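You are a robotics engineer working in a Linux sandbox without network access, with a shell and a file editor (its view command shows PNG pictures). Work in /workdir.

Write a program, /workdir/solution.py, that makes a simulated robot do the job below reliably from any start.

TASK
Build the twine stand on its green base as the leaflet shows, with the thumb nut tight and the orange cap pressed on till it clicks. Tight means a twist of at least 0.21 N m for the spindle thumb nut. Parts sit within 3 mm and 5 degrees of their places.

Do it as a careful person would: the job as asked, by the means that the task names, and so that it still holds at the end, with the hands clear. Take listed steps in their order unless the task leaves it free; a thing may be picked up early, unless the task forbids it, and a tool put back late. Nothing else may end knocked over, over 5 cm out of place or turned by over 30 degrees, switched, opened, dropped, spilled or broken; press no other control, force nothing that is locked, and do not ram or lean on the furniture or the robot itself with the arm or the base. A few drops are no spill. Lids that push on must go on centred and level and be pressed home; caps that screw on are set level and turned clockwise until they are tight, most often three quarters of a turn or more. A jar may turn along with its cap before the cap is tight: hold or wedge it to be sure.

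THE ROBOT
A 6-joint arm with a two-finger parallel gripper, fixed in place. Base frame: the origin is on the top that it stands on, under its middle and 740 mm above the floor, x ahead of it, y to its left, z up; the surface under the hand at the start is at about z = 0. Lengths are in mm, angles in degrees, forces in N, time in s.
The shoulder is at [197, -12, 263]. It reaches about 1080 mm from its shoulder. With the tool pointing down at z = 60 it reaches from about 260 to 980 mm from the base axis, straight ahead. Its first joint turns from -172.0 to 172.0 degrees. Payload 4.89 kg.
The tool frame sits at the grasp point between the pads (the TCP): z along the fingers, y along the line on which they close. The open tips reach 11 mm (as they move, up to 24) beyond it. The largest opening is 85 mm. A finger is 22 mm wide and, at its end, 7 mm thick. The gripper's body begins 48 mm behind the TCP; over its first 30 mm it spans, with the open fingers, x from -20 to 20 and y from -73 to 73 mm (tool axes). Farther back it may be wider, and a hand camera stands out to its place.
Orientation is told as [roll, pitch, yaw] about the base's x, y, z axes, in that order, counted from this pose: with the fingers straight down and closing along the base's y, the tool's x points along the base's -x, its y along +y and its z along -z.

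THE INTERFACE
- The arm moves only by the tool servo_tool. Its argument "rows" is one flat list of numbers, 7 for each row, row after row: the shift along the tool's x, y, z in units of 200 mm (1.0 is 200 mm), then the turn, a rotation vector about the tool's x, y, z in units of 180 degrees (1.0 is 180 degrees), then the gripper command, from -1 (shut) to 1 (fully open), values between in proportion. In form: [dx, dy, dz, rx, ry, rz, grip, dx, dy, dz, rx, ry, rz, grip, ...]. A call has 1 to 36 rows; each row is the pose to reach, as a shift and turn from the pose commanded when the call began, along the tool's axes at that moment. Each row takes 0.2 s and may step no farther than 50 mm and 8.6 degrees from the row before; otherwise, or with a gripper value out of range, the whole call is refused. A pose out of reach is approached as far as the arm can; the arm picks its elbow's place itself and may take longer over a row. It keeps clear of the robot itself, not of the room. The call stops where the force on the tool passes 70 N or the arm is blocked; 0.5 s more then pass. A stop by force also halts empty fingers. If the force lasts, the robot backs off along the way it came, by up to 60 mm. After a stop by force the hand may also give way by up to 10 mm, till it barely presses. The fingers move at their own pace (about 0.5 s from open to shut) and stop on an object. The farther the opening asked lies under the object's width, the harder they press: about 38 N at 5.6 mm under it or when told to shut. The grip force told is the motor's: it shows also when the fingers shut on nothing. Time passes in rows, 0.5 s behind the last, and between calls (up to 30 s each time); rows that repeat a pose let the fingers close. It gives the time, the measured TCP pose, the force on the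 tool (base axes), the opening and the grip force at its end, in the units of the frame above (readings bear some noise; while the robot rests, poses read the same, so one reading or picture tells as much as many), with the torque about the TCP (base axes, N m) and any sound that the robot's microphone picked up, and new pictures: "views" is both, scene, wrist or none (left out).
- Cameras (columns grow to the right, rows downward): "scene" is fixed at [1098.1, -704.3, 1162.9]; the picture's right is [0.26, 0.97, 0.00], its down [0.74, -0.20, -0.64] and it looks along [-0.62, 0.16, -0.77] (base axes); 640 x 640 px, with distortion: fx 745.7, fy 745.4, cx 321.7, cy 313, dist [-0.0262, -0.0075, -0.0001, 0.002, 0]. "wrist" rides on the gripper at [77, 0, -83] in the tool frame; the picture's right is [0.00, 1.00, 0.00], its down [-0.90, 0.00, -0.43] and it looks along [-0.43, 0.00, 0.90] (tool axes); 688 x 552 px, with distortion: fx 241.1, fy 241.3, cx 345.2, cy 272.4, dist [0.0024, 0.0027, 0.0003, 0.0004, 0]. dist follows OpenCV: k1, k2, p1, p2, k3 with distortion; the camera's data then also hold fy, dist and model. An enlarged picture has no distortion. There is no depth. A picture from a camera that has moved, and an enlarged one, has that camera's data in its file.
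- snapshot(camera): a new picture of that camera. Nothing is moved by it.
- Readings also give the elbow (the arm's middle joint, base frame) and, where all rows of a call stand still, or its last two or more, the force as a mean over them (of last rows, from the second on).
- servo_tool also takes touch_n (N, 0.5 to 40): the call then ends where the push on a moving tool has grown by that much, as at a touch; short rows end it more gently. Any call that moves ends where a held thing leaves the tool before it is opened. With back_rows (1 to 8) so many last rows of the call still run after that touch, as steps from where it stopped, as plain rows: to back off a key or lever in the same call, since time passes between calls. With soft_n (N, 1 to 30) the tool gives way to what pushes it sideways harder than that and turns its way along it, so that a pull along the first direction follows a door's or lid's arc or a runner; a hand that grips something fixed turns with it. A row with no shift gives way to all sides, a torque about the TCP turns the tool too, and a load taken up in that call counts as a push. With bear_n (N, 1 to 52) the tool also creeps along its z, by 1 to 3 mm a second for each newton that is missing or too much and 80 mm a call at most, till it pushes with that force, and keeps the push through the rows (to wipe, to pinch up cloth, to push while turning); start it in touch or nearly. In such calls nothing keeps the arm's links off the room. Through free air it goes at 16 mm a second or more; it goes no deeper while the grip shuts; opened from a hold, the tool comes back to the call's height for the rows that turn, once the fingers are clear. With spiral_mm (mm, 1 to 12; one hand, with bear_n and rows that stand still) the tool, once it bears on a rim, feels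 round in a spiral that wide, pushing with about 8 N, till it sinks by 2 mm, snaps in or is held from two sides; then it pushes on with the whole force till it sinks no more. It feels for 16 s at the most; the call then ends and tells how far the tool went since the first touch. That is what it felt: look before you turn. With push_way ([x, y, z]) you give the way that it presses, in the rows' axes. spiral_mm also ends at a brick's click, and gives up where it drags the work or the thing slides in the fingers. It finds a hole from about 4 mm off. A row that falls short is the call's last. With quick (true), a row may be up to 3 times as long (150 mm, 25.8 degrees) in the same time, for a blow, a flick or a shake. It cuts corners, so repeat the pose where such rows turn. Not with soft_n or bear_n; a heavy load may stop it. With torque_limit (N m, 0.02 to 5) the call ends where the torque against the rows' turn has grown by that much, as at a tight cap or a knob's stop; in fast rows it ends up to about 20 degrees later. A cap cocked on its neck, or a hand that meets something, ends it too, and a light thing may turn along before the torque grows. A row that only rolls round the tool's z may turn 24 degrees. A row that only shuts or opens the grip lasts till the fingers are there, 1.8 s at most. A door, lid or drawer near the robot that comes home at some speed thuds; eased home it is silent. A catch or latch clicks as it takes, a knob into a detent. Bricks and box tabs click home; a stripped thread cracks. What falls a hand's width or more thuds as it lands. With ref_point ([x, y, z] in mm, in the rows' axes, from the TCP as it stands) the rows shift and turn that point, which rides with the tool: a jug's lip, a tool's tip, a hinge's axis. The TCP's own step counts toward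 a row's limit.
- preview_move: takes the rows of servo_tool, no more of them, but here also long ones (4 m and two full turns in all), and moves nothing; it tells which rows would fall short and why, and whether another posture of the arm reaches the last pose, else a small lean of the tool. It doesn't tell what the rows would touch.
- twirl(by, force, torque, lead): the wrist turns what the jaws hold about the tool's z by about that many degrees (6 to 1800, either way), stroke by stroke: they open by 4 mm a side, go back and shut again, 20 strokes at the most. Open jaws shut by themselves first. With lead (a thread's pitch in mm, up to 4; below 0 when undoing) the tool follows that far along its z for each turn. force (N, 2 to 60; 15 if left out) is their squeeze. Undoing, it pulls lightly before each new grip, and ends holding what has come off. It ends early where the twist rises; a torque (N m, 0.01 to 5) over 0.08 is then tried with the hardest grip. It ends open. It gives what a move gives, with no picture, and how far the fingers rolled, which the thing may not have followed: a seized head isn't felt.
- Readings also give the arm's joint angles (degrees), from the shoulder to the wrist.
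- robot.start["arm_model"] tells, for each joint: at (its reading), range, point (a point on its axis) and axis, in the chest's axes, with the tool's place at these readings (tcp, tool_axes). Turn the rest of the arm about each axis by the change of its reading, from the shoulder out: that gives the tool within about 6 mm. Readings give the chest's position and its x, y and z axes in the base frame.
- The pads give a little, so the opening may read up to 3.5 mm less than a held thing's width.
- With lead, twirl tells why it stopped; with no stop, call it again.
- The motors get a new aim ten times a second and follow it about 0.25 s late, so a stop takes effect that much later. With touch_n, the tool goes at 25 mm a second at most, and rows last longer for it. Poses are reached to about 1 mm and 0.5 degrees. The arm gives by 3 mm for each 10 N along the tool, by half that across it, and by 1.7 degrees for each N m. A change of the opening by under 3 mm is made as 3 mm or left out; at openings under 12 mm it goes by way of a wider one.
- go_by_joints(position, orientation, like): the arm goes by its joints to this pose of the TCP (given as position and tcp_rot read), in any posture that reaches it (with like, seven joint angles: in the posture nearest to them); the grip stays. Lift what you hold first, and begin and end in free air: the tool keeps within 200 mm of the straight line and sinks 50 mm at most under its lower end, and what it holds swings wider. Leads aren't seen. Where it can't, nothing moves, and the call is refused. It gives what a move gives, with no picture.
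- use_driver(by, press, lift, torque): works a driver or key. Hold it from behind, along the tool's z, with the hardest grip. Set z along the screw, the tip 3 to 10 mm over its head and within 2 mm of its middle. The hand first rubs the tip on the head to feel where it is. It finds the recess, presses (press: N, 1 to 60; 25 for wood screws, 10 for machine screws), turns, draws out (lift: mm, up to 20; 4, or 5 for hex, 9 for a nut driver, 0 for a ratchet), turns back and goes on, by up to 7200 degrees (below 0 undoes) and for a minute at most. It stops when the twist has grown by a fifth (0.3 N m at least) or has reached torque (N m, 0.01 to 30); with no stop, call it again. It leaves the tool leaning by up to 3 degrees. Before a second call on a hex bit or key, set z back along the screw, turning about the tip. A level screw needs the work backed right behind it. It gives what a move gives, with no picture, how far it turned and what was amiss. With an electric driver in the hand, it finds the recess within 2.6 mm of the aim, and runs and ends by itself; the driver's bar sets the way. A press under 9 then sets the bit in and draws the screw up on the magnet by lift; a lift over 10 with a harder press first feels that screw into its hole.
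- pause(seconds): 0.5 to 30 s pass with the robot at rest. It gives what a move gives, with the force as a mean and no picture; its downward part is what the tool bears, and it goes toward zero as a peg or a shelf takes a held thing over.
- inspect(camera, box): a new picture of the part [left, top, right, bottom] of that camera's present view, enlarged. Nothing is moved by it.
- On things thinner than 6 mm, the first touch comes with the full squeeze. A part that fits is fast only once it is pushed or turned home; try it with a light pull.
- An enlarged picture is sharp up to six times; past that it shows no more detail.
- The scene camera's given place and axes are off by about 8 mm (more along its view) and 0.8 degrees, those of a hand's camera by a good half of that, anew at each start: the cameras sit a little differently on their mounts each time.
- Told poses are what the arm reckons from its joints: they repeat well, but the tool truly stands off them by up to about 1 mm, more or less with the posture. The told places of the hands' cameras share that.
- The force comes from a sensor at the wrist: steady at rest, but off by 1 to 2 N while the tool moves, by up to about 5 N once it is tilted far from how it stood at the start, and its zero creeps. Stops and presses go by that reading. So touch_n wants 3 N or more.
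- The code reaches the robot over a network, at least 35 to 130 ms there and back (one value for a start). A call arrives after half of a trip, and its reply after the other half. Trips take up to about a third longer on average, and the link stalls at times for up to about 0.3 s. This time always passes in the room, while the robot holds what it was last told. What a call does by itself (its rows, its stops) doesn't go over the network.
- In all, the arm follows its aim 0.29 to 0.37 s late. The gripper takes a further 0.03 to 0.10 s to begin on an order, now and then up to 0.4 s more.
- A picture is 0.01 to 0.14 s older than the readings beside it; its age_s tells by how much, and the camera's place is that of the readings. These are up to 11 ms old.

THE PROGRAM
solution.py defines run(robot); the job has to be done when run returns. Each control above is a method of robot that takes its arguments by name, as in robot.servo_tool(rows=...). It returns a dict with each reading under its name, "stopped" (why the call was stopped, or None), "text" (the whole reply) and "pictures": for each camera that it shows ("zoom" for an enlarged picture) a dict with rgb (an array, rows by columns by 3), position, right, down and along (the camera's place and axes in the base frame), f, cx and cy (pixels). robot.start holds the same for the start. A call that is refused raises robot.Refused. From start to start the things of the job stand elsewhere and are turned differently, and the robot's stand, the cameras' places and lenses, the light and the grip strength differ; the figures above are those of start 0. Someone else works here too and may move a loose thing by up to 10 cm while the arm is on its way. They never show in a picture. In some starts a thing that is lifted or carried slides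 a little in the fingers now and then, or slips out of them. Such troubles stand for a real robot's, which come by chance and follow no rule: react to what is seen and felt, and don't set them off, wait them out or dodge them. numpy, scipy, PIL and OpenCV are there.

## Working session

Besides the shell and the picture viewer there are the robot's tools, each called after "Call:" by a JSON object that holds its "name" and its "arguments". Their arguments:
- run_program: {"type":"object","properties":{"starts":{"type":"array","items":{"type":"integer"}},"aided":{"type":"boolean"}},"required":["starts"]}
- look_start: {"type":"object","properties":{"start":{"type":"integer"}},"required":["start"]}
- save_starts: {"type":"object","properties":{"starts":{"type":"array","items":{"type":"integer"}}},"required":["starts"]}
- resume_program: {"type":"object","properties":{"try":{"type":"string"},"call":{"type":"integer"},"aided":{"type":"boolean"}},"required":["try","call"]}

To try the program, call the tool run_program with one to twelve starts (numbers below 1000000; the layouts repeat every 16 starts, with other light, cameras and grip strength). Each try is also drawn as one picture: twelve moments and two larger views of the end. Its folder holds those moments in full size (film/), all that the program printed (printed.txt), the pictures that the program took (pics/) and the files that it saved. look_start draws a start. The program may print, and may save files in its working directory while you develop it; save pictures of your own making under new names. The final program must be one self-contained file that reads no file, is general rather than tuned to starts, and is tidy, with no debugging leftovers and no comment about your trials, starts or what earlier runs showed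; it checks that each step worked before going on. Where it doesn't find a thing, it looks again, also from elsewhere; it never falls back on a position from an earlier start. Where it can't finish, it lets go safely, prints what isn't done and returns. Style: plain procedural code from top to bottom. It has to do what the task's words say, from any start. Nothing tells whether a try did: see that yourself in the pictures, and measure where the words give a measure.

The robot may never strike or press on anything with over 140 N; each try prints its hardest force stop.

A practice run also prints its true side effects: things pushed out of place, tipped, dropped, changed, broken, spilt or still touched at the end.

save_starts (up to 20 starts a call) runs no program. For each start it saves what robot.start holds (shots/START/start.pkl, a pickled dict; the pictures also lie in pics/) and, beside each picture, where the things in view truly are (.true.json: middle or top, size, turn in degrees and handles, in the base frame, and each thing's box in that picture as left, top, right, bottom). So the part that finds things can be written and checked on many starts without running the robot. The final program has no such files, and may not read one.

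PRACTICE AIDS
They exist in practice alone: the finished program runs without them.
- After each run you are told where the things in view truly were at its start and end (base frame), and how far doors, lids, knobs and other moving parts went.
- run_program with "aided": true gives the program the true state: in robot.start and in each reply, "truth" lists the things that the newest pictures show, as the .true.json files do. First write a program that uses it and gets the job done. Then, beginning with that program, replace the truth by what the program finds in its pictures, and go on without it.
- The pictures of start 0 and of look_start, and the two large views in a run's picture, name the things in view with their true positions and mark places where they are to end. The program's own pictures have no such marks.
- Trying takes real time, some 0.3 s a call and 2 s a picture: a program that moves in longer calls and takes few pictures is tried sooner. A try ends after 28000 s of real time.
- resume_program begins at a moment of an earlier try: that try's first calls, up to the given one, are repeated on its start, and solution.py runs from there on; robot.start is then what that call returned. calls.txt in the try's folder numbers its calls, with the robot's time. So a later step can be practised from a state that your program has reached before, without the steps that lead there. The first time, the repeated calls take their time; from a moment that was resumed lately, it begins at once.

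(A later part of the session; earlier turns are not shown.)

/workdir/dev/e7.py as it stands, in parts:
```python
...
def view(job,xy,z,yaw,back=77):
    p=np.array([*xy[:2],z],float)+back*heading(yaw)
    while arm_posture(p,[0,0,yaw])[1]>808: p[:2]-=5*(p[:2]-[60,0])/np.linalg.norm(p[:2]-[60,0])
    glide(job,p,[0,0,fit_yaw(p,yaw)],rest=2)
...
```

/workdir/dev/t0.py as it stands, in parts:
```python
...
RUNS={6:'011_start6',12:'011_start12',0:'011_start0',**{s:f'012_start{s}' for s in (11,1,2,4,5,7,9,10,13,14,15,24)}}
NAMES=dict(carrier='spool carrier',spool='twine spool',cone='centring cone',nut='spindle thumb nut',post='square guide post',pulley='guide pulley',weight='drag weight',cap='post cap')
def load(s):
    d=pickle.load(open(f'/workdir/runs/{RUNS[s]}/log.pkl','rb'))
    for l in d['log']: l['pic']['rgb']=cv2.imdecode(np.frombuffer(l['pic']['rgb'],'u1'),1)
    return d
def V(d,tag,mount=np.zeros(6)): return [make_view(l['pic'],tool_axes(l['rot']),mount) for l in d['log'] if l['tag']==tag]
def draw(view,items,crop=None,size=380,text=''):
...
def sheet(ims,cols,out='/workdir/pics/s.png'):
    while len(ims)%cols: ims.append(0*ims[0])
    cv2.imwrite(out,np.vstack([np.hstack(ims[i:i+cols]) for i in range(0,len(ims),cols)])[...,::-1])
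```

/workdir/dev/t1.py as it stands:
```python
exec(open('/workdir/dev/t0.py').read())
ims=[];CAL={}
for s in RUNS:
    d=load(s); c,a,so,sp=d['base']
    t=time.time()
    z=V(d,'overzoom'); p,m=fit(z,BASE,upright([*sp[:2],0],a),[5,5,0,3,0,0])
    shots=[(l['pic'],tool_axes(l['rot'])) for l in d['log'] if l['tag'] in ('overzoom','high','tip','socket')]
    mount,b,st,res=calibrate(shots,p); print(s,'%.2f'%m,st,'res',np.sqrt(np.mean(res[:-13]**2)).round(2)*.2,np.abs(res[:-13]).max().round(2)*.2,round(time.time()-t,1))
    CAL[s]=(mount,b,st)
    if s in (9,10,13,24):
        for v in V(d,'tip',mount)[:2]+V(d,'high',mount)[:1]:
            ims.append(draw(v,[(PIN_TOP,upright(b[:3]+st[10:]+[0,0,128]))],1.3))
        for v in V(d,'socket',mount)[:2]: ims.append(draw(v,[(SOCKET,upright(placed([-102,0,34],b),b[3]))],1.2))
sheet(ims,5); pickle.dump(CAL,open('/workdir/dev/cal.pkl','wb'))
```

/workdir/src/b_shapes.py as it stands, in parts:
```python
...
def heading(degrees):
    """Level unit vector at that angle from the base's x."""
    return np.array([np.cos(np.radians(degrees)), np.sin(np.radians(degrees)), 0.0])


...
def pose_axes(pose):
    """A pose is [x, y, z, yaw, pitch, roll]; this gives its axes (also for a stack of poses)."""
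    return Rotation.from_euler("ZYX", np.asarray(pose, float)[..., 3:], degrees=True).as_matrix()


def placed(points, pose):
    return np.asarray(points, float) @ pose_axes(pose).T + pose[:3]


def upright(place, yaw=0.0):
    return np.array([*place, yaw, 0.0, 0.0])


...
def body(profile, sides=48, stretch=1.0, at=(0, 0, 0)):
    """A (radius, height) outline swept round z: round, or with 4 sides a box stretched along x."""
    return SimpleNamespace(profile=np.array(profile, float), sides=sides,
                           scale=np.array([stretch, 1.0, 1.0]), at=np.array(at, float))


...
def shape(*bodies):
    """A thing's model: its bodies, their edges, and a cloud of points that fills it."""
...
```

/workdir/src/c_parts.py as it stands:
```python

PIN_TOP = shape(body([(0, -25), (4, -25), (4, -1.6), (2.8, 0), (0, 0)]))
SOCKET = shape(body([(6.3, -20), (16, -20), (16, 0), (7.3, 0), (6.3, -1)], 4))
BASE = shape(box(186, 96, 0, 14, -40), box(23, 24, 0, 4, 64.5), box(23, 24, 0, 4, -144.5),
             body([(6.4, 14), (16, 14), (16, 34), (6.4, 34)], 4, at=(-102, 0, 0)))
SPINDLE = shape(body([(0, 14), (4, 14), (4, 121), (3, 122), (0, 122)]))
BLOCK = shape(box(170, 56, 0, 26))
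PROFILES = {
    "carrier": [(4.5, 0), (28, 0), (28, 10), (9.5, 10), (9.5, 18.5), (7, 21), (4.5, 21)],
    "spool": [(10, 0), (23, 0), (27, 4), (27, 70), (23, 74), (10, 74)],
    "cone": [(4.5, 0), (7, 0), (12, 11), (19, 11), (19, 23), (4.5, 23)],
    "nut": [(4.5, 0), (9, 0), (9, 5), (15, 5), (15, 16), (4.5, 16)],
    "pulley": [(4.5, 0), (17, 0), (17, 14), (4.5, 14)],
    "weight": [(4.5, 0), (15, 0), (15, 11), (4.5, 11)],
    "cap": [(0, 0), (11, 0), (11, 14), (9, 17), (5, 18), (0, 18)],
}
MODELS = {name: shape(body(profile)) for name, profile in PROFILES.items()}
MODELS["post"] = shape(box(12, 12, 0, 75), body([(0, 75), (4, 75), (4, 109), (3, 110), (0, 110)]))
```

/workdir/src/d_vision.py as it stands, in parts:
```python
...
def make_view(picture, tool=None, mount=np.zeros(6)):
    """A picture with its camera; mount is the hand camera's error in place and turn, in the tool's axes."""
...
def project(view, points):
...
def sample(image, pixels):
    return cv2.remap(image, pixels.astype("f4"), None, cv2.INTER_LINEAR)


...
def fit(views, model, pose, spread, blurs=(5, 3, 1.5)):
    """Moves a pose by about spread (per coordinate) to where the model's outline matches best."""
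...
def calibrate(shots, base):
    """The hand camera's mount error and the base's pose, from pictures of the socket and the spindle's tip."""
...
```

View /workdir/pics/s.png

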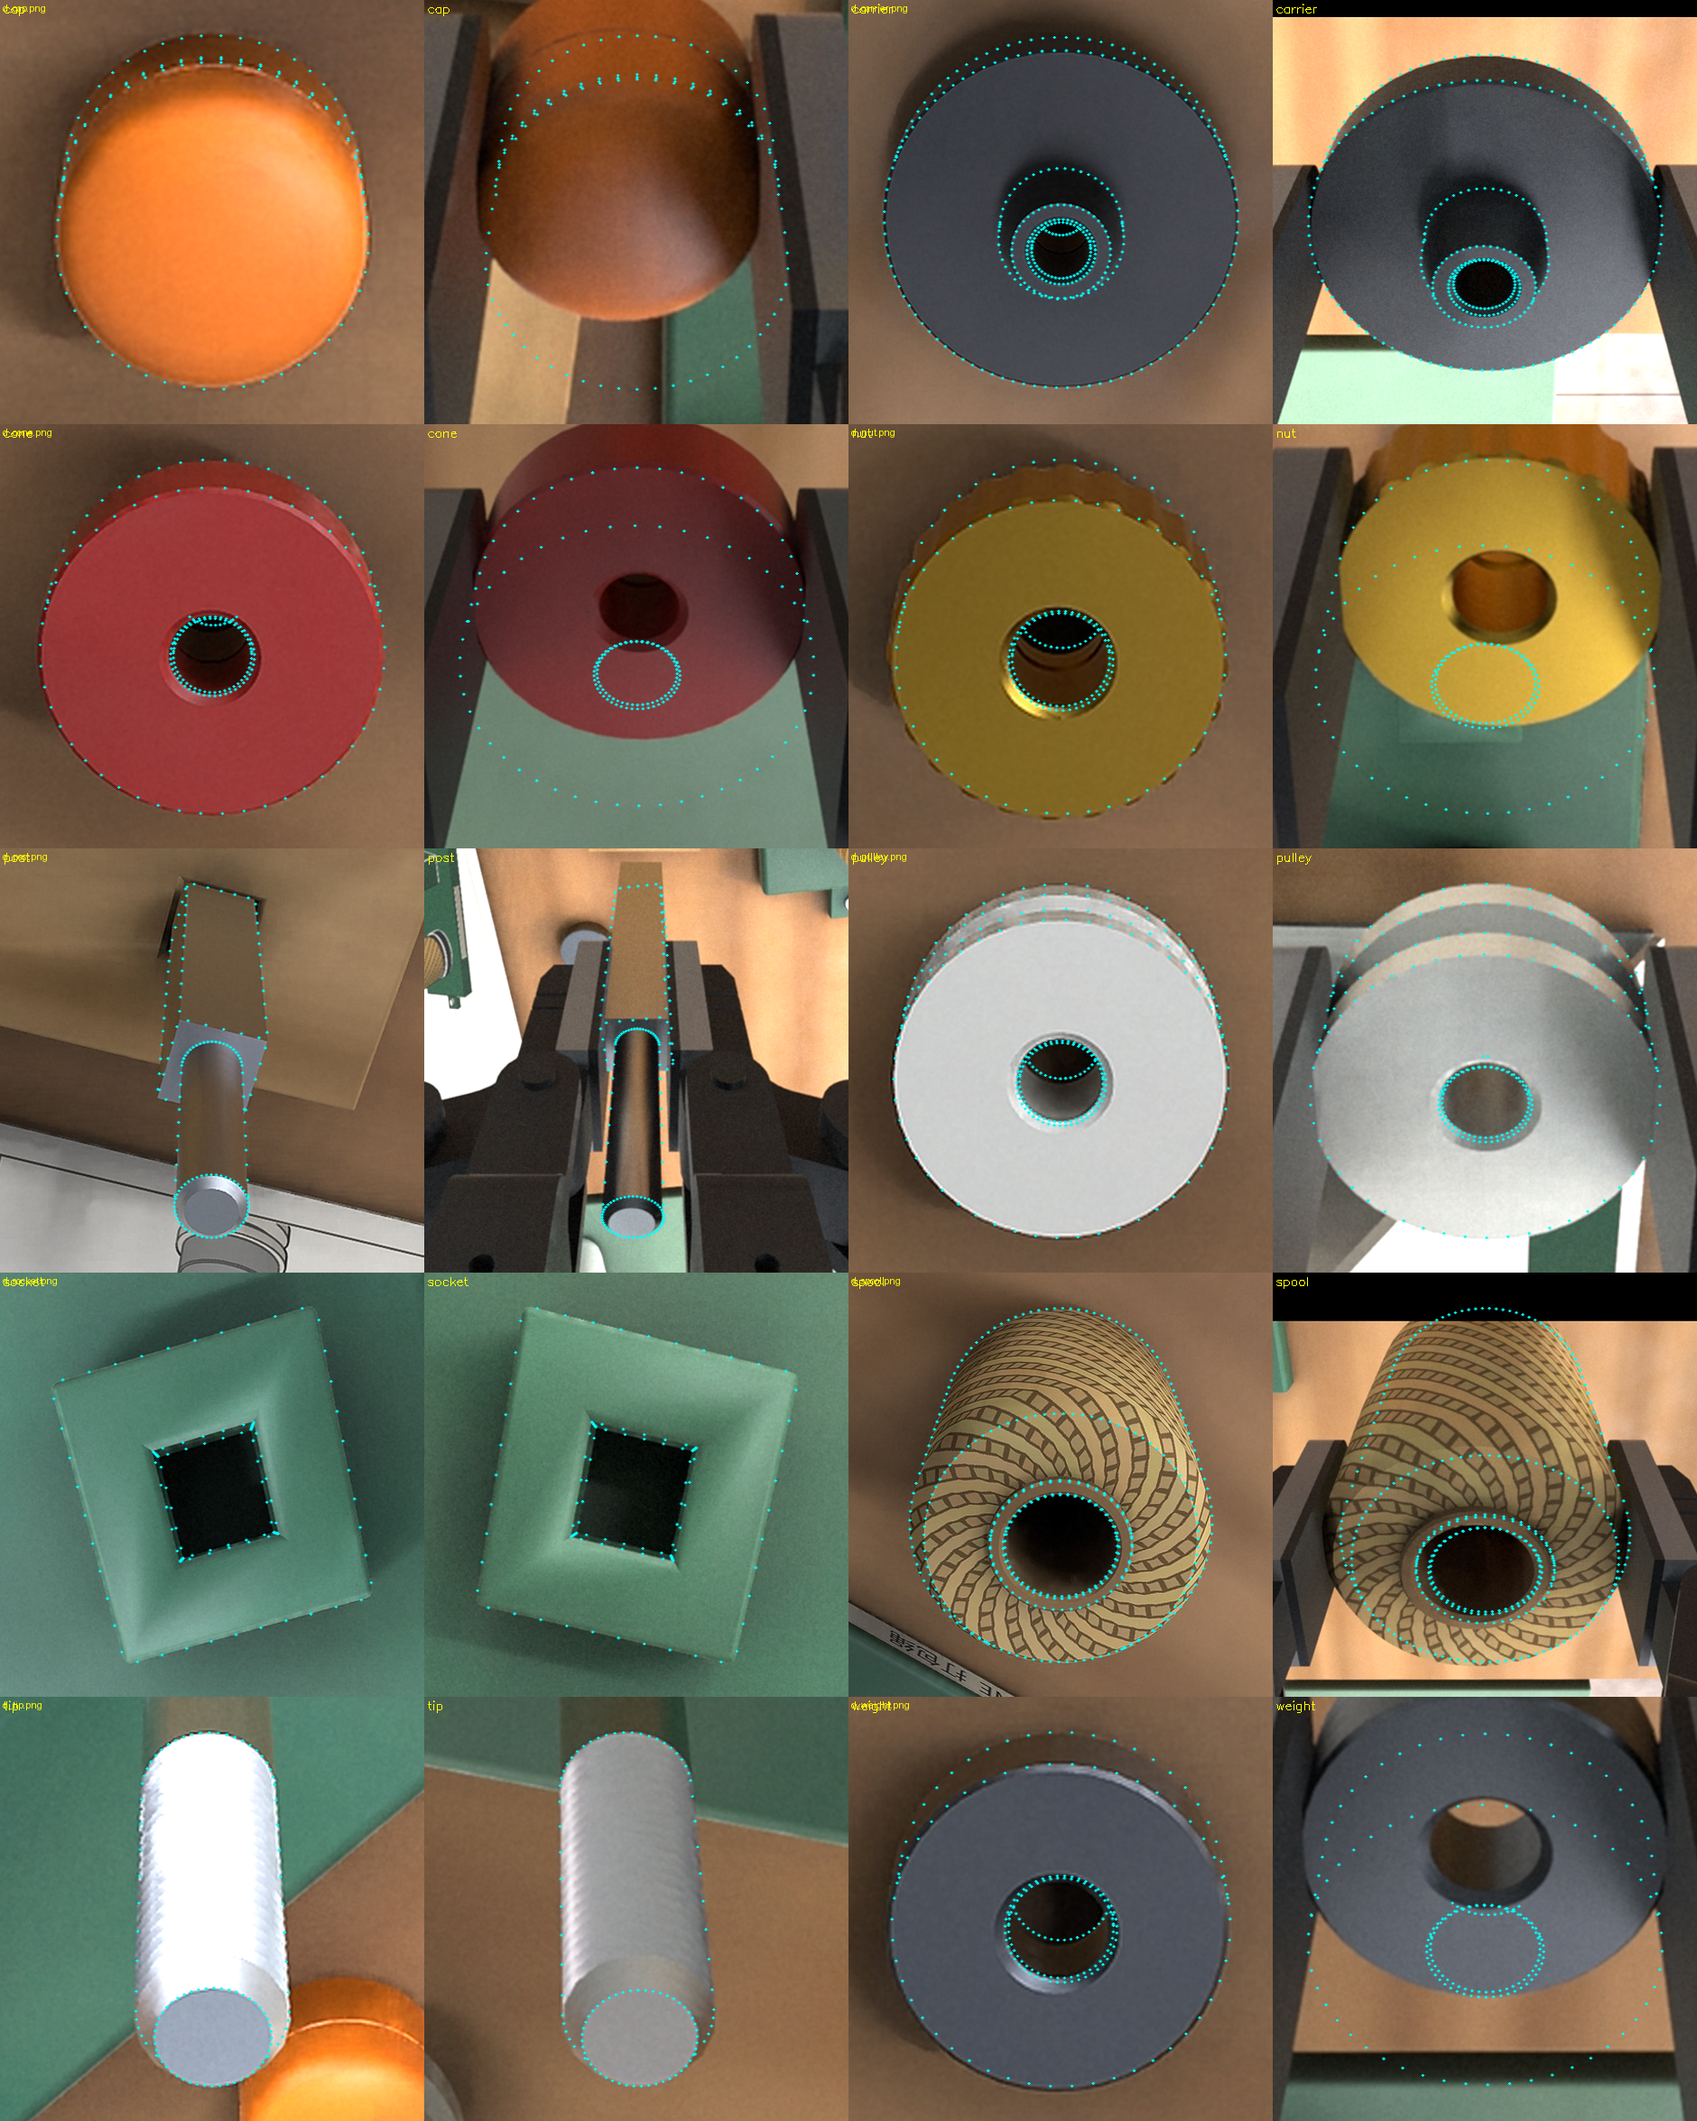

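```bash
cd /workdir; cat dev/an1.py; python3 - <<'E'
s=open('/workdir/src/c_parts.py').read()
a=s.index('PIN_TOP'); 
s='''
SPINDLE_TIP = shape(body([(0, -26), (4, -26), (4, -2.2), (3, 0), (0, 0)]))
SOCKET = shape(body([(6.3, -20), (16.2, -20), (16.2, 0), (7.6, 0), (6.3, -0.6)], 4))
BASE = shape(box(186, 96, 0, 14, -40), box(23, 24, 0, 4, 64.5), box(23, 24, 0, 4, -144.5),
             body([(6.4, 14), (16, 14), (16, 34), (6.4, 34)], 4, at=(-102, 0, 0)))
SPINDLE = shape(body([(0, 14), (4, 14), (4, 128), (0, 128)]))
BLOCK = shape(box(170, 56, 0, 26))
PROFILES = {
    "carrier": [(4.4, 0), (28, 0), (28, 9.4), (9.7, 9.4), (9.7, 15.5), (7.5, 20.8), (5.2, 20.8), (4.4, 20)],
    "spool": [(10, 0), (25, 1.5), (27, 7), (27, 67), (24.2, 72.7), (12.5, 73.2), (12.5, 73.8), (10, 73.8)],
    "cone": [(4.4, 0), (7, 0), (12, 11.4), (18.9, 11.4), (18.9, 23), (5.3, 23), (4.4, 22.1)],
    "nut": [(4.3, 0), (9, 0), (9, 4), (14.7, 4), (14.4, 16), (5.1, 16), (4.3, 15.2)],
    "pulley": [(4.3, 0), (17.1, 0), (17.1, 4), (12, 7), (17.1, 10), (17.1, 14), (5.1, 14), (4.3, 13.2)],
    "weight": [(4.4, 0.3), (14.8, 0.3), (14.8, 10.8), (5.2, 10.8), (4.4, 10)],
    "cap": [(0, 0.5), (11, 0.5), (11, 15.3), (10.5, 16.3), (9, 17.3), (6, 18), (0, 18)],
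}
MODELS = {name: shape(body(profile)) for name, profile in PROFILES.items()}
MODELS["post"] = shape(box(12, 12, 0, 75), body([(0, 75), (4, 75), (4, 108.8), (3, 110), (0, 110)]))

'''
open('/workdir/src/c_parts.py','w').write(s)
E
sed -i 's/PIN_TOP/SPINDLE_TIP/g' src/d_vision.py dev/t1.py
cat > dev/t5.py <<'E'
exec(open('/workdir/dev/t0.py').read())
H=pickle.load(open('/workdir/dev/hand.pkl','rb'))
L=pickle.load(open('/workdir/runs/005_start3/log.pkl','rb'))
print([l['tag'] for l in L])
shots=[(l['pic'],l['R']) for l in L if l['tag'] in ('tip','base','socket')]
mount,b,st,res=calibrate(shots,upright([704.3,-187.4,0],0)); print(st,res*.2)
TIPZ=dict(carrier=1.5+20.2,spool=46+20.6,cone=12+23,nut=5+23.6,pulley=1.5+23.3,weight=2+23.6,cap=3+24.1,post=76)
ims=[]
for n,l in H.items():
    v=make_view(l['pic'],l['R'],mount); p0=upright(l['p']-[0,0,TIPZ[n]])
    p,m=fit([v],MODELS[n],p0,[3,1,3,0,0,0]); p2,m2=fit([v],MODELS[n],p,[.5,.3,.5,0,2,0]); print(n,p-p0,round(m,2),p2-p0,round(m2,2))
    ims.append(draw(v,[(MODELS[n],p2)],1.15,470,n))
sheet(ims,4)
E
python3 dev/t5.py
```

```text
import pickle,numpy as np,cv2
from scipy.optimize import least_squares
from scipy.spatial.transform import Rotation as Rot
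np.set_printoptions(precision=3,suppress=True,linewidth=160)
L=pickle.load(open('runs/005_start3/log.pkl','rb'))
def cam(c,k):
    A=np.array([c['right'],c['down'],c['along']]).T
    A2=A@Rot.from_rotvec(k[3:],degrees=True).as_matrix()
    return dict(c,position=c['position']+A@k[:3],right=A2[:,0],down=A2[:,1],along=A2[:,2])
def proj(c,P):
    d=np.asarray(P,float)-c['position']; z=d@c['along']
    return np.stack([c['cx']+c['f']*(d@c['right'])/z,c['cy']+c['f']*(d@c['down'])/z],-1)
tips=[l['pic'] for l in L if l['tag']=='tip']
uv=np.array([(110,130),(104,101),(61,117),(40,85),(116,90),(124,45)])+[240,130]
def res(x):
    return np.r_[np.concatenate([proj(cam(c,x[3:]),x[:3])-u for c,u in zip(tips,uv)]),x[3:6]/2.5,x[6:]/.3]
s=least_squares(res,np.r_[700,-190,130,np.zeros(6)]);print(s.x,s.fun)
K=s.x[3:]
def rect(c,ctr,z,half,res):
    g=np.arange(-half,half,res)
    X,Y=np.meshgrid(g,g)
    uv=proj(c,np.stack([ctr[0]+X,ctr[1]-Y,z+0*X],-1)).astype('f4')
    return cv2.remap(c['rgb'],uv[...,0],uv[...,1],cv2.INTER_CUBIC)
if __name__=='__main__':
    B=[cam(l['pic'],K) for l in L if l['tag']=='base']
    out=[]
    for z in (14,34):
        out.append(np.mean([rect(c,(650,-190),z,130,.3) for c in B[::2]],0).astype('u1'))
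    cv2.imwrite('/tmp/a.png',np.hstack(out)[200:660,:,::-1])
['base', 'tip', 'base', 'tip', 'base', 'tip', 'base', 'tip', 'base', 'tip', 'base', 'tip', 'socket', 'post', 'post', 'centring cone', 'drag weight', 'grip', 'grip', 'grip', 'grip', 'cone', 'nut', 'pulley']
[  -3.1     2.07   -2.53   -0.11    0.23   -0.24  704.51 -187.3    -0.05    0.03   -0.09    0.05   -1.65] [-0.14  0.41  0.06  0.02 -0.02 -0.04 -0.03  1.37 -0.08 -0.34 -0.11 -0.05  1.42 -0.9   0.2  -0.12 -0.21  0.09  0.16 -0.18  0.17  0.12 -0.16  0.19 -0.94 -0.26  0.13  0.25  0.32
  0.02 -0.58 -0.28 -0.19 -0.02  0.08 -0.12  0.2   0.86 -0.15  0.1  -0.13 -0.05  0.12 -0.12  0.    0.   -0.01  0.02 -0.04  0.02 -0.07]
carrier [ 0.13  0.2  -0.72  0.    0.    0.  ] 0.59 [-0.12  0.13 -0.52  0.   -0.38  0.  ] 0.59
spool [-0.4   0.31 -0.16  0.    0.    0.  ] 0.48 [-1.36  0.31 -0.15  0.    0.78  0.  ] 0.49
cone [ 0.72  0.12 -1.96  0.    0.    0.  ] 0.61 [ 0.82  0.17 -1.94  0.   -0.44  0.  ] 0.61
nut [-1.36  0.17  0.49  0.    0.    0.  ] 0.63 [-1.    0.32  0.69  0.   -1.46  0.  ] 0.63
post [-0.74  0.13 -0.    0.    0.    0.  ] 0.67 [-0.51  0.06  0.42  0.   -0.47  0.  ] 0.66
pulley [0.53 0.42 0.33 0.   0.   0.  ] 0.57 [ 1.06  0.46  0.12  0.   -1.81  0.  ] 0.56
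weight [0.1  0.29 0.34 0.   0.   0.  ] 0.61 [ 1.29  0.2  -1.03  0.   -1.41  0.  ] 0.59
cap [-0.5  -0.   -0.62  0.    0.    0.  ] 0.7 [-0.32 -0.05  0.32  0.   -5.76  0.  ] 0.67
```

View /workdir/pics/s.png

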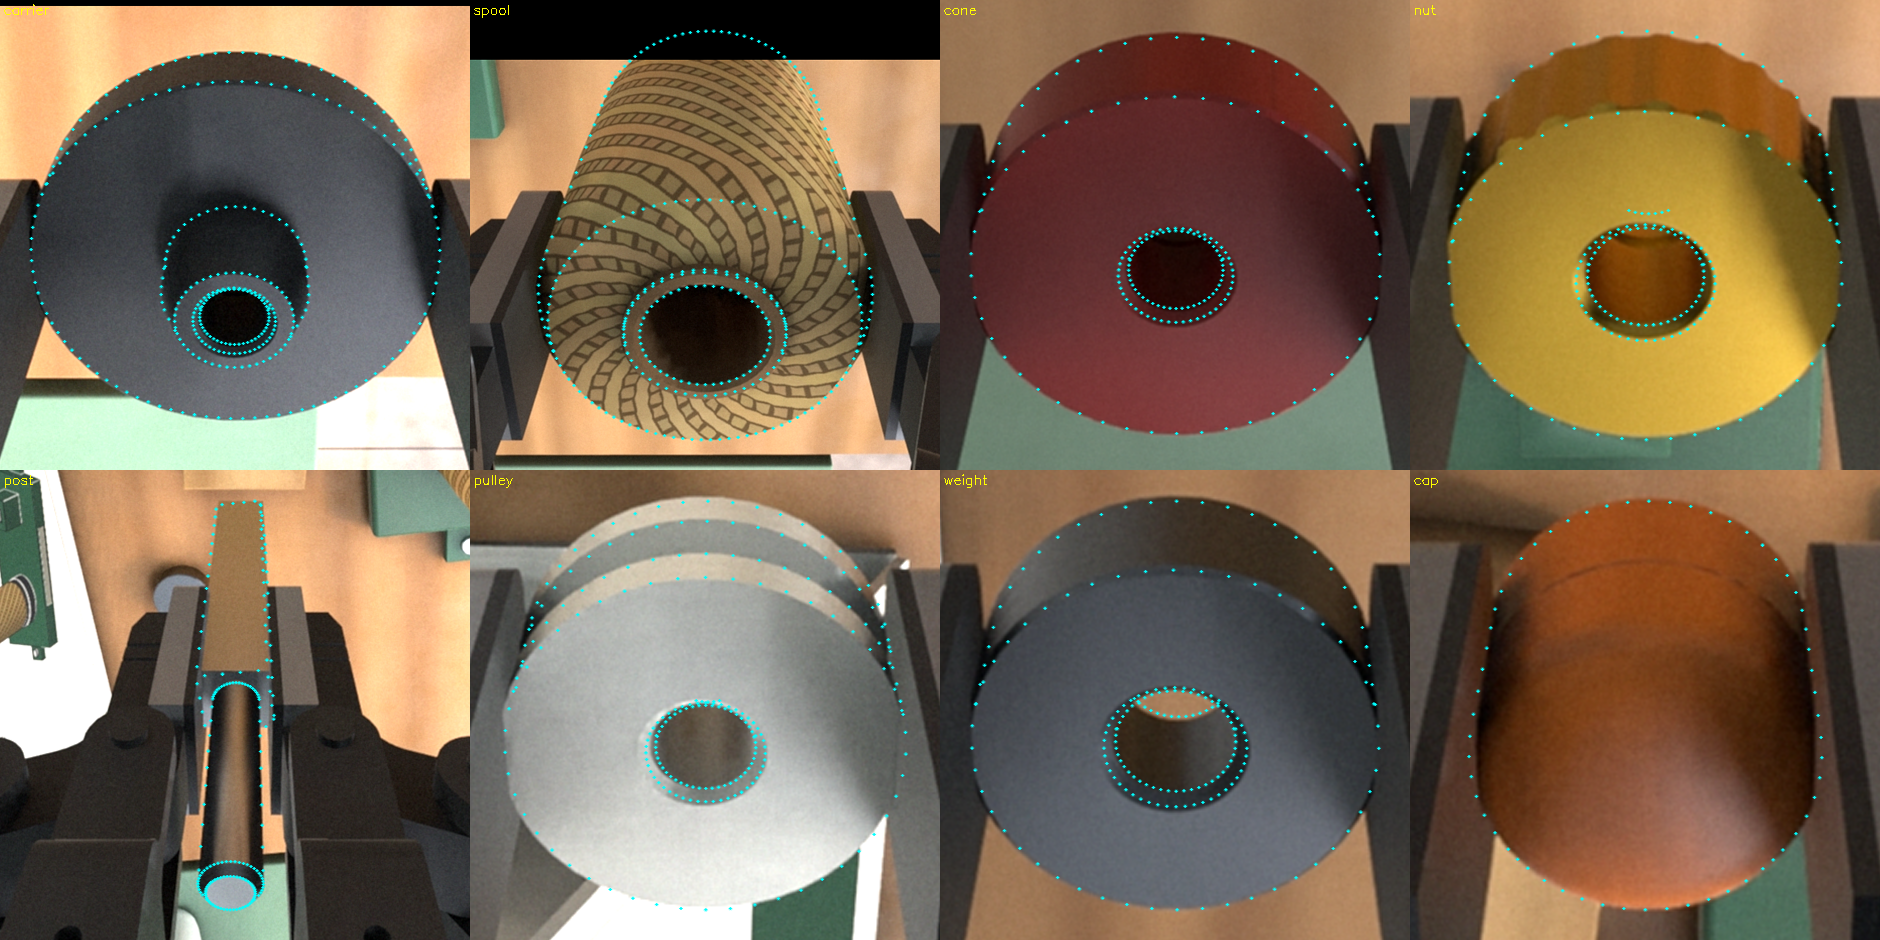

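```bash
cd /workdir; python3 - <<'E'
s=open('/workdir/dev/t1.py').read()
s=s.replace("    CAL[s]=","    print('     ',np.round(np.hypot(*res[:-13].reshape(-1,2).T)*.2,1))\n    CAL[s]=")
open('/workdir/dev/t1.py','w').write(s)
E
python3 dev/t1.py
```

```text
6 0.67 [  -1.89   -1.36   -4.24   -0.19   -0.39   -0.32  704.17 -187.69   -0.21    0.04   -0.22   -0.11   -0.87] res 0.26 0.954 2.3
      [0.1 0.2 0.1 0.4 0.1 0.2 0.3 0.3 0.5 0.1 0.2 0.3 1. ]
12 0.59 [   1.31   -0.96   -2.24   -0.87   -0.17   -0.13  705.84 -188.2    -0.09    0.18    0.06   -0.08    1.34] res 0.31800000000000006 1.102 2.4
      [0.2 0.1 1.1 0.4 0.2 0.2 0.3 0.3 0.8 0.2 0.5 0.1 0.1]
0 0.57 [   0.41   -2.68    1.17   -0.37    0.11    0.24  295.46 -560.4     0.01  315.23   -0.55   -0.15    0.1 ] res 0.258 0.664 2.4
      [0.1 0.2 0.4 0.2 0.2 0.1 0.3 0.3 0.9 0.4 0.  0.1 0.5]
11 0.62 [   1.14    3.3    -3.7    -0.31   -0.15   -0.11  793.91 -212.65   -0.14  180.07    0.05    0.13   -0.93] res 0.392 1.084 2.6
      [0.1 0.5 1.  0.4 0.6 1.1 0.1 0.3 0.1 0.6 0.1 0.7 0.3 0.4]
1 0.59 [   6.75    0.91   -1.4    -0.35    0.33   -0.29  704.42 -187.13   -0.22   -0.1    -0.02   -0.06    1.77] res 0.488 2.1100000000000003 2.3
      [0.1 0.1 0.5 0.2 0.5 0.1 0.2 0.5 2.2 0.7 0.3 0.1 0.2]
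2 0.43 [  -7.11   -1.83    6.01   -0.17   -0.52   -0.09  605.51 -237.22    0.26    0.22   -0.14   -0.46    0.51] res 0.536 2.0620000000000003 2.4
      [0.1 0.1 0.4 0.4 1.7 0.3 0.2 0.2 0.2 2.1 0.1 0.2 0.2 0.4]
4 0.65 [   3.91   -0.64   -9.1     0.15   -0.25   -0.44  295.84 -561.01   -0.23  315.09   -0.26    0.08    1.72] res 0.338 1.336 2.3
      [0.1 0.2 0.7 0.3 0.3 0.2 0.4 0.1 1.4 0.2 0.2 0.1 0.2]
5 0.61 [  -1.42    0.67   -2.51   -0.05   -0.15   -0.54  705.13 -187.89   -0.2    -0.06   -0.05    0.17    0.12] res 0.254 0.68 2.4
      [0.2 0.1 0.7 0.3 0.2 0.2 0.3 0.2 0.9 0.2 0.2 0.2 0.2]
7 0.60 [  1.06   2.73  -0.86  -0.25  -0.17   0.33 844.83  37.37  -0.12 180.14   0.03   0.38  -2.27] res 0.288 1.012 2.5
      [0.2 0.4 1.1 0.4 0.2 0.6 0.1 0.2 0.2 0.1 0.1 0.3 0.2 0.4]
9 0.53 [  -1.81  -10.11    5.3     0.07   -0.15   -0.6   704.7  -186.5     0.19   -0.     -0.4     0.04   -1.2 ] res 0.41200000000000003 1.4220000000000002 2.4
      [0.1 0.3 0.3 0.4 1.4 0.3 0.3 0.2 0.2 1.2 0.2 0.1 0.3 0.8]
10 0.46 [  -1.82   -0.11    8.29   -0.12   -0.22    0.06  704.67 -187.31    0.3     0.09   -0.01   -0.31    0.49] res 0.26 0.6880000000000001 2.2
      [0.3 0.1 0.5 0.1 0.2 0.2 0.4 0.3 0.9 0.2 0.2 0.3 0.3]
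13 0.63 [   4.02   -1.64   -8.07    0.15   -0.62   -0.45  705.17 -188.2    -0.12   -0.12    0.01    0.03    0.63] res 0.296 0.8480000000000001 2.5
      [0.3 0.1 0.6 0.1 0.1 0.4 0.2 0.2 1.1 0.3 0.4 0.2 0.3]
14 0.62 [   0.59    1.15   -8.15    0.37   -0.12   -0.26  704.25 -186.61   -0.25    0.12   -0.17   -0.15   -0.17] res 0.32000000000000006 1.018 3.1
      [0.1 0.1 0.3 0.2 0.4 0.2 0.  0.2 1.4 0.3 0.2 0.1 0.3]
15 0.59 [   4.81   -7.2    -1.05   -0.79    0.18   -0.41  653.35 -187.01   -0.01    0.03   -0.03   -0.06    0.77] res 0.34400000000000003 1.218 2.4
      [0.2 0.3 0.5 0.4 0.2 0.4 0.3 0.1 1.4 0.3 0.3 0.3 0.2]
24 0.53 [  -0.87   -0.2     4.51   -0.11   -0.07   -0.36  705.19 -188.07    0.16    0.1    -0.12    0.01   -0.37] res 0.292 1.088 2.6
      [0.2 0.3 0.3 0.2 0.2 0.2 0.1 0.1 1.3 0.1 0.1 0.2 0.5]
```

```bash
cd /workdir; cat >> src/d_vision.py <<'E'

def colours(view):
    """Per pixel, against the wooden top: log red over green, log blue over green, and log brightness."""
    level = np.log(cv2.GaussianBlur(view.rgb.astype("f4"), (0, 0), 0.8) + 4)
    tint = np.stack([level[..., 0] - level[..., 1], level[..., 2] - level[..., 1], level[..., 1]], -1)
    wood = (tint[..., 0] > 0.12) & (tint[..., 1] < -0.12)
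    return tint - np.median(tint[wood] if wood.any() else tint.reshape(-1, 3), axis=0)

E
cat > dev/t6.py <<'E'
exec(open('/workdir/dev/t0.py').read())
CAL=pickle.load(open('/workdir/dev/cal.pkl','rb'))
S={}
TOP=dict(carrier=(19,9.4),spool=(18,73),cone=(12,23),nut=(10,16),pulley=(11,14),weight=(10,11),cap=(5,18),post=(0.5,110))
for s in RUNS:
    d=load(s); mount,b,_=CAL[s]
    for v in V(d,'survey',mount)+V(d,'over',mount):
        C=colours(v)
        def add(n,P):
            uv=project(v,P)
            if (uv[:,1]<285).all() and (uv>3).all() and (uv[:,0]<685).all(): S.setdefault(n,[]).append([s,*np.median(sample(C,uv[None])[0],0)])
        ring=np.array([heading(a) for a in range(0,360,20)])
        for n,full in NAMES.items():
            T=d['truth'].get(full)
            if T and T['tilt']<5: add(n,ring*TOP[n][0]+[*T['centre'][:2],T['foot_top_z'][0]+TOP[n][1]])
        add('base',placed(ring*20+[-50,0,14],b))
        T=d['truth'].get('drilled beech block')
        if T:
            p=upright([*T['centre'][:2],0],T['yaw']); add('block',placed(ring*18+[0,0,26],p))
            P=np.array(d['truth'][NAMES['post']]['centre'],float); add('hole',ring*3+[*(2*np.array(T['centre'][:2])-P[:2]),26])
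        T=d['truth'].get('twine stand leaflet')
        if T:
            p=upright([*T['centre'][:2],0],T['yaw']); sg=np.sign((pose_axes(p).T@(b[:3]-p[:3]))[1])
            add('leaflet',placed([[x,sg*93,5] for x in range(-100,100,20)],p))
        for n in ('medium round battery','large round battery'):
            T=d['truth'].get(n)
            if T: add('battery',ring*7+[*T['centre'][:2],T['foot_top_z'][1]])
for n,a in S.items():
    a=np.array(a); print('%8s'%n,len(a),*[np.percentile(a[:,k],[0,5,50,95,100]) for k in (1,2,3)])
E
python3 dev/t6.py
```

```text
 carrier 46 [-0.37 -0.35 -0.29 -0.27 -0.26] [0.31 0.33 0.36 0.43 0.45] [-0.8  -0.78 -0.55 -0.32 -0.15]
   spool 37 [-0.14 -0.11 -0.09 -0.06 -0.05] [-0.11 -0.09 -0.06 -0.02 -0.  ] [0.03 0.13 0.22 0.33 0.48]
     nut 44 [-0.12 -0.11 -0.04 -0.01 -0.  ] [-0.88 -0.78 -0.7  -0.6  -0.56] [-0.4  -0.27 -0.12  0.28  0.63]
    post 57 [-0.37 -0.32 -0.28 -0.24 -0.22] [0.28 0.29 0.34 0.38 0.43] [-0.07  0.03  0.27  0.43  0.48]
     cap 52 [0.29 0.31 0.35 0.39 0.4 ] [-0.6  -0.56 -0.43 -0.26 -0.2 ] [-0.19 -0.12  0.07  0.24  0.33]
    base 75 [-0.78 -0.75 -0.67 -0.59 -0.56] [0.08 0.12 0.15 0.19 0.2 ] [-0.56 -0.43 -0.23 -0.11 -0.02]
   block 58 [-0.06 -0.05 -0.04 -0.03  0.01] [-0.11 -0.08 -0.05 -0.03 -0.01] [-0.1  -0.05  0.06  0.19  0.32]
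    hole 58 [-0.08 -0.06 -0.03 -0.    0.01] [-0.14 -0.09 -0.04 -0.    0.04] [-1.66 -1.2  -0.75 -0.46 -0.22]
 leaflet 51 [-0.27 -0.25 -0.24 -0.22 -0.2 ] [0.23 0.24 0.28 0.31 0.32] [0.08 0.19 0.63 0.78 0.95]
  pulley 52 [-0.3  -0.29 -0.26 -0.25 -0.21] [0.24 0.26 0.29 0.32 0.34] [0.44 0.54 0.69 0.75 0.77]
  weight 55 [-0.38 -0.34 -0.3  -0.28 -0.27] [0.35 0.35 0.37 0.43 0.45] [-0.64 -0.55 -0.29  0.02  0.17]
 battery 32 [-0.39 -0.37 -0.3  -0.29 -0.29] [0.35 0.35 0.37 0.44 0.45] [-0.22 -0.2   0.02  0.18  0.22]
    cone 35 [0.56 0.58 0.75 0.85 0.88] [0.24 0.25 0.28 0.31 0.32] [-0.81 -0.79 -0.62 -0.41 -0.31]
```

```bash
cd /workdir; python3 - <<'E'
s=open('/workdir/src/d_vision.py').read()
a=s.index('def colours')
s=s[:a]+'''def colours(view):
    """Per pixel, in logs and against the wooden top: magenta over green, red over blue, and brightness."""
    level = np.log(cv2.GaussianBlur(view.rgb.astype("f4"), (0, 0), 0.8) + 4)
    tint = level @ np.array([[1, -2, 1], [0.5, 0, -0.5], [0, 1, 0]], "f4").T
    wood = (tint[..., 1] > 0.12) & (np.abs(tint[..., 0]) < 0.3)
    return tint - np.median(tint[wood] if wood.any() else tint.reshape(-1, 3), axis=0)

'''
open('/workdir/src/d_vision.py','w').write(s)
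E
python3 dev/t6.py; cat > dev/t7.py <<'E'
exec(open('/workdir/dev/t0.py').read())
CAL=pickle.load(open('/workdir/dev/cal.pkl','rb'))
ims=[]
for s in (9,2,11,10):
    d=load(s); mount,b,_=CAL[s]
    g=np.arange(-470,470,2.); X,Y=np.meshgrid(g+b[0],g+b[1])
    acc=[];W=[]
    for v in V(d,'survey',mount)+V(d,'over',mount):
        C=colours(v); ok=np.zeros(C.shape[:2],'f4'); ok[:290]=1
        uv=project(v,np.stack([X,Y,0*X+20],-1)); acc.append(sample(C,uv)); W.append(sample(ok,uv)[...,None])
    M=(np.array(acc)*W).sum(0)/(np.sum(W,0)+1e-3)
    for k,sc in enumerate((500,250,120)): ims.append(cv2.cvtColor(np.clip(128+sc*M[...,k],0,255).astype('u1'),cv2.COLOR_GRAY2RGB))
    ims.append(cv2.cvtColor((np.sum(W,0)[...,0]*50).astype('u1'),cv2.COLOR_GRAY2RGB))
sheet(ims,4)
E
python3 dev/t7.py
```

```text
 carrier 46 [0.04 0.05 0.07 0.09 0.1 ] [-0.41 -0.38 -0.32 -0.3  -0.28] [-0.8  -0.78 -0.59 -0.35 -0.15]
   spool 37 [-0.17 -0.17 -0.15 -0.13 -0.12] [-0.07 -0.04 -0.01  0.02  0.03] [0.02 0.13 0.22 0.33 0.48]
     nut 44 [-0.89 -0.84 -0.75 -0.63 -0.6 ] [0.23 0.25 0.33 0.37 0.44] [-0.4  -0.27 -0.13  0.28  0.63]
    post 57 [0.02 0.04 0.05 0.07 0.09] [-0.39 -0.35 -0.31 -0.26 -0.25] [-0.07  0.03  0.27  0.42  0.47]
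     cap 52 [-0.24 -0.21 -0.09  0.05  0.08] [0.24 0.29 0.4  0.47 0.49] [-0.19 -0.12  0.05  0.24  0.34]
    base 75 [-0.64 -0.6  -0.53 -0.42 -0.41] [-0.48 -0.47 -0.4  -0.38 -0.35] [-0.56 -0.43 -0.24 -0.12 -0.02]
   block 58 [-0.11 -0.11 -0.09 -0.08 -0.06] [-0.02 -0.01  0.    0.03  0.06] [-0.1  -0.05  0.06  0.19  0.31]
    hole 58 [-0.13 -0.12 -0.08 -0.04 -0.01] [-0.04 -0.02  0.01  0.04  0.09] [-1.66 -1.2  -0.75 -0.46 -0.23]
 leaflet 51 [0.01 0.01 0.03 0.05 0.06] [-0.29 -0.28 -0.26 -0.23 -0.22] [0.08 0.16 0.63 0.78 0.95]
  pulley 52 [0.   0.01 0.02 0.04 0.04] [-0.32 -0.3  -0.27 -0.25 -0.22] [0.44 0.54 0.69 0.75 0.77]
  weight 55 [0.05 0.06 0.07 0.1  0.12] [-0.41 -0.39 -0.33 -0.32 -0.31] [-0.64 -0.55 -0.29  0.02  0.15]
 battery 32 [0.04 0.05 0.06 0.08 0.09] [-0.41 -0.39 -0.33 -0.32 -0.32] [-0.22 -0.21  0.02  0.18  0.22]
    cone 35 [0.84 0.86 1.03 1.13 1.18] [0.14 0.14 0.23 0.3  0.3 ] [-0.82 -0.79 -0.63 -0.41 -0.31]
```

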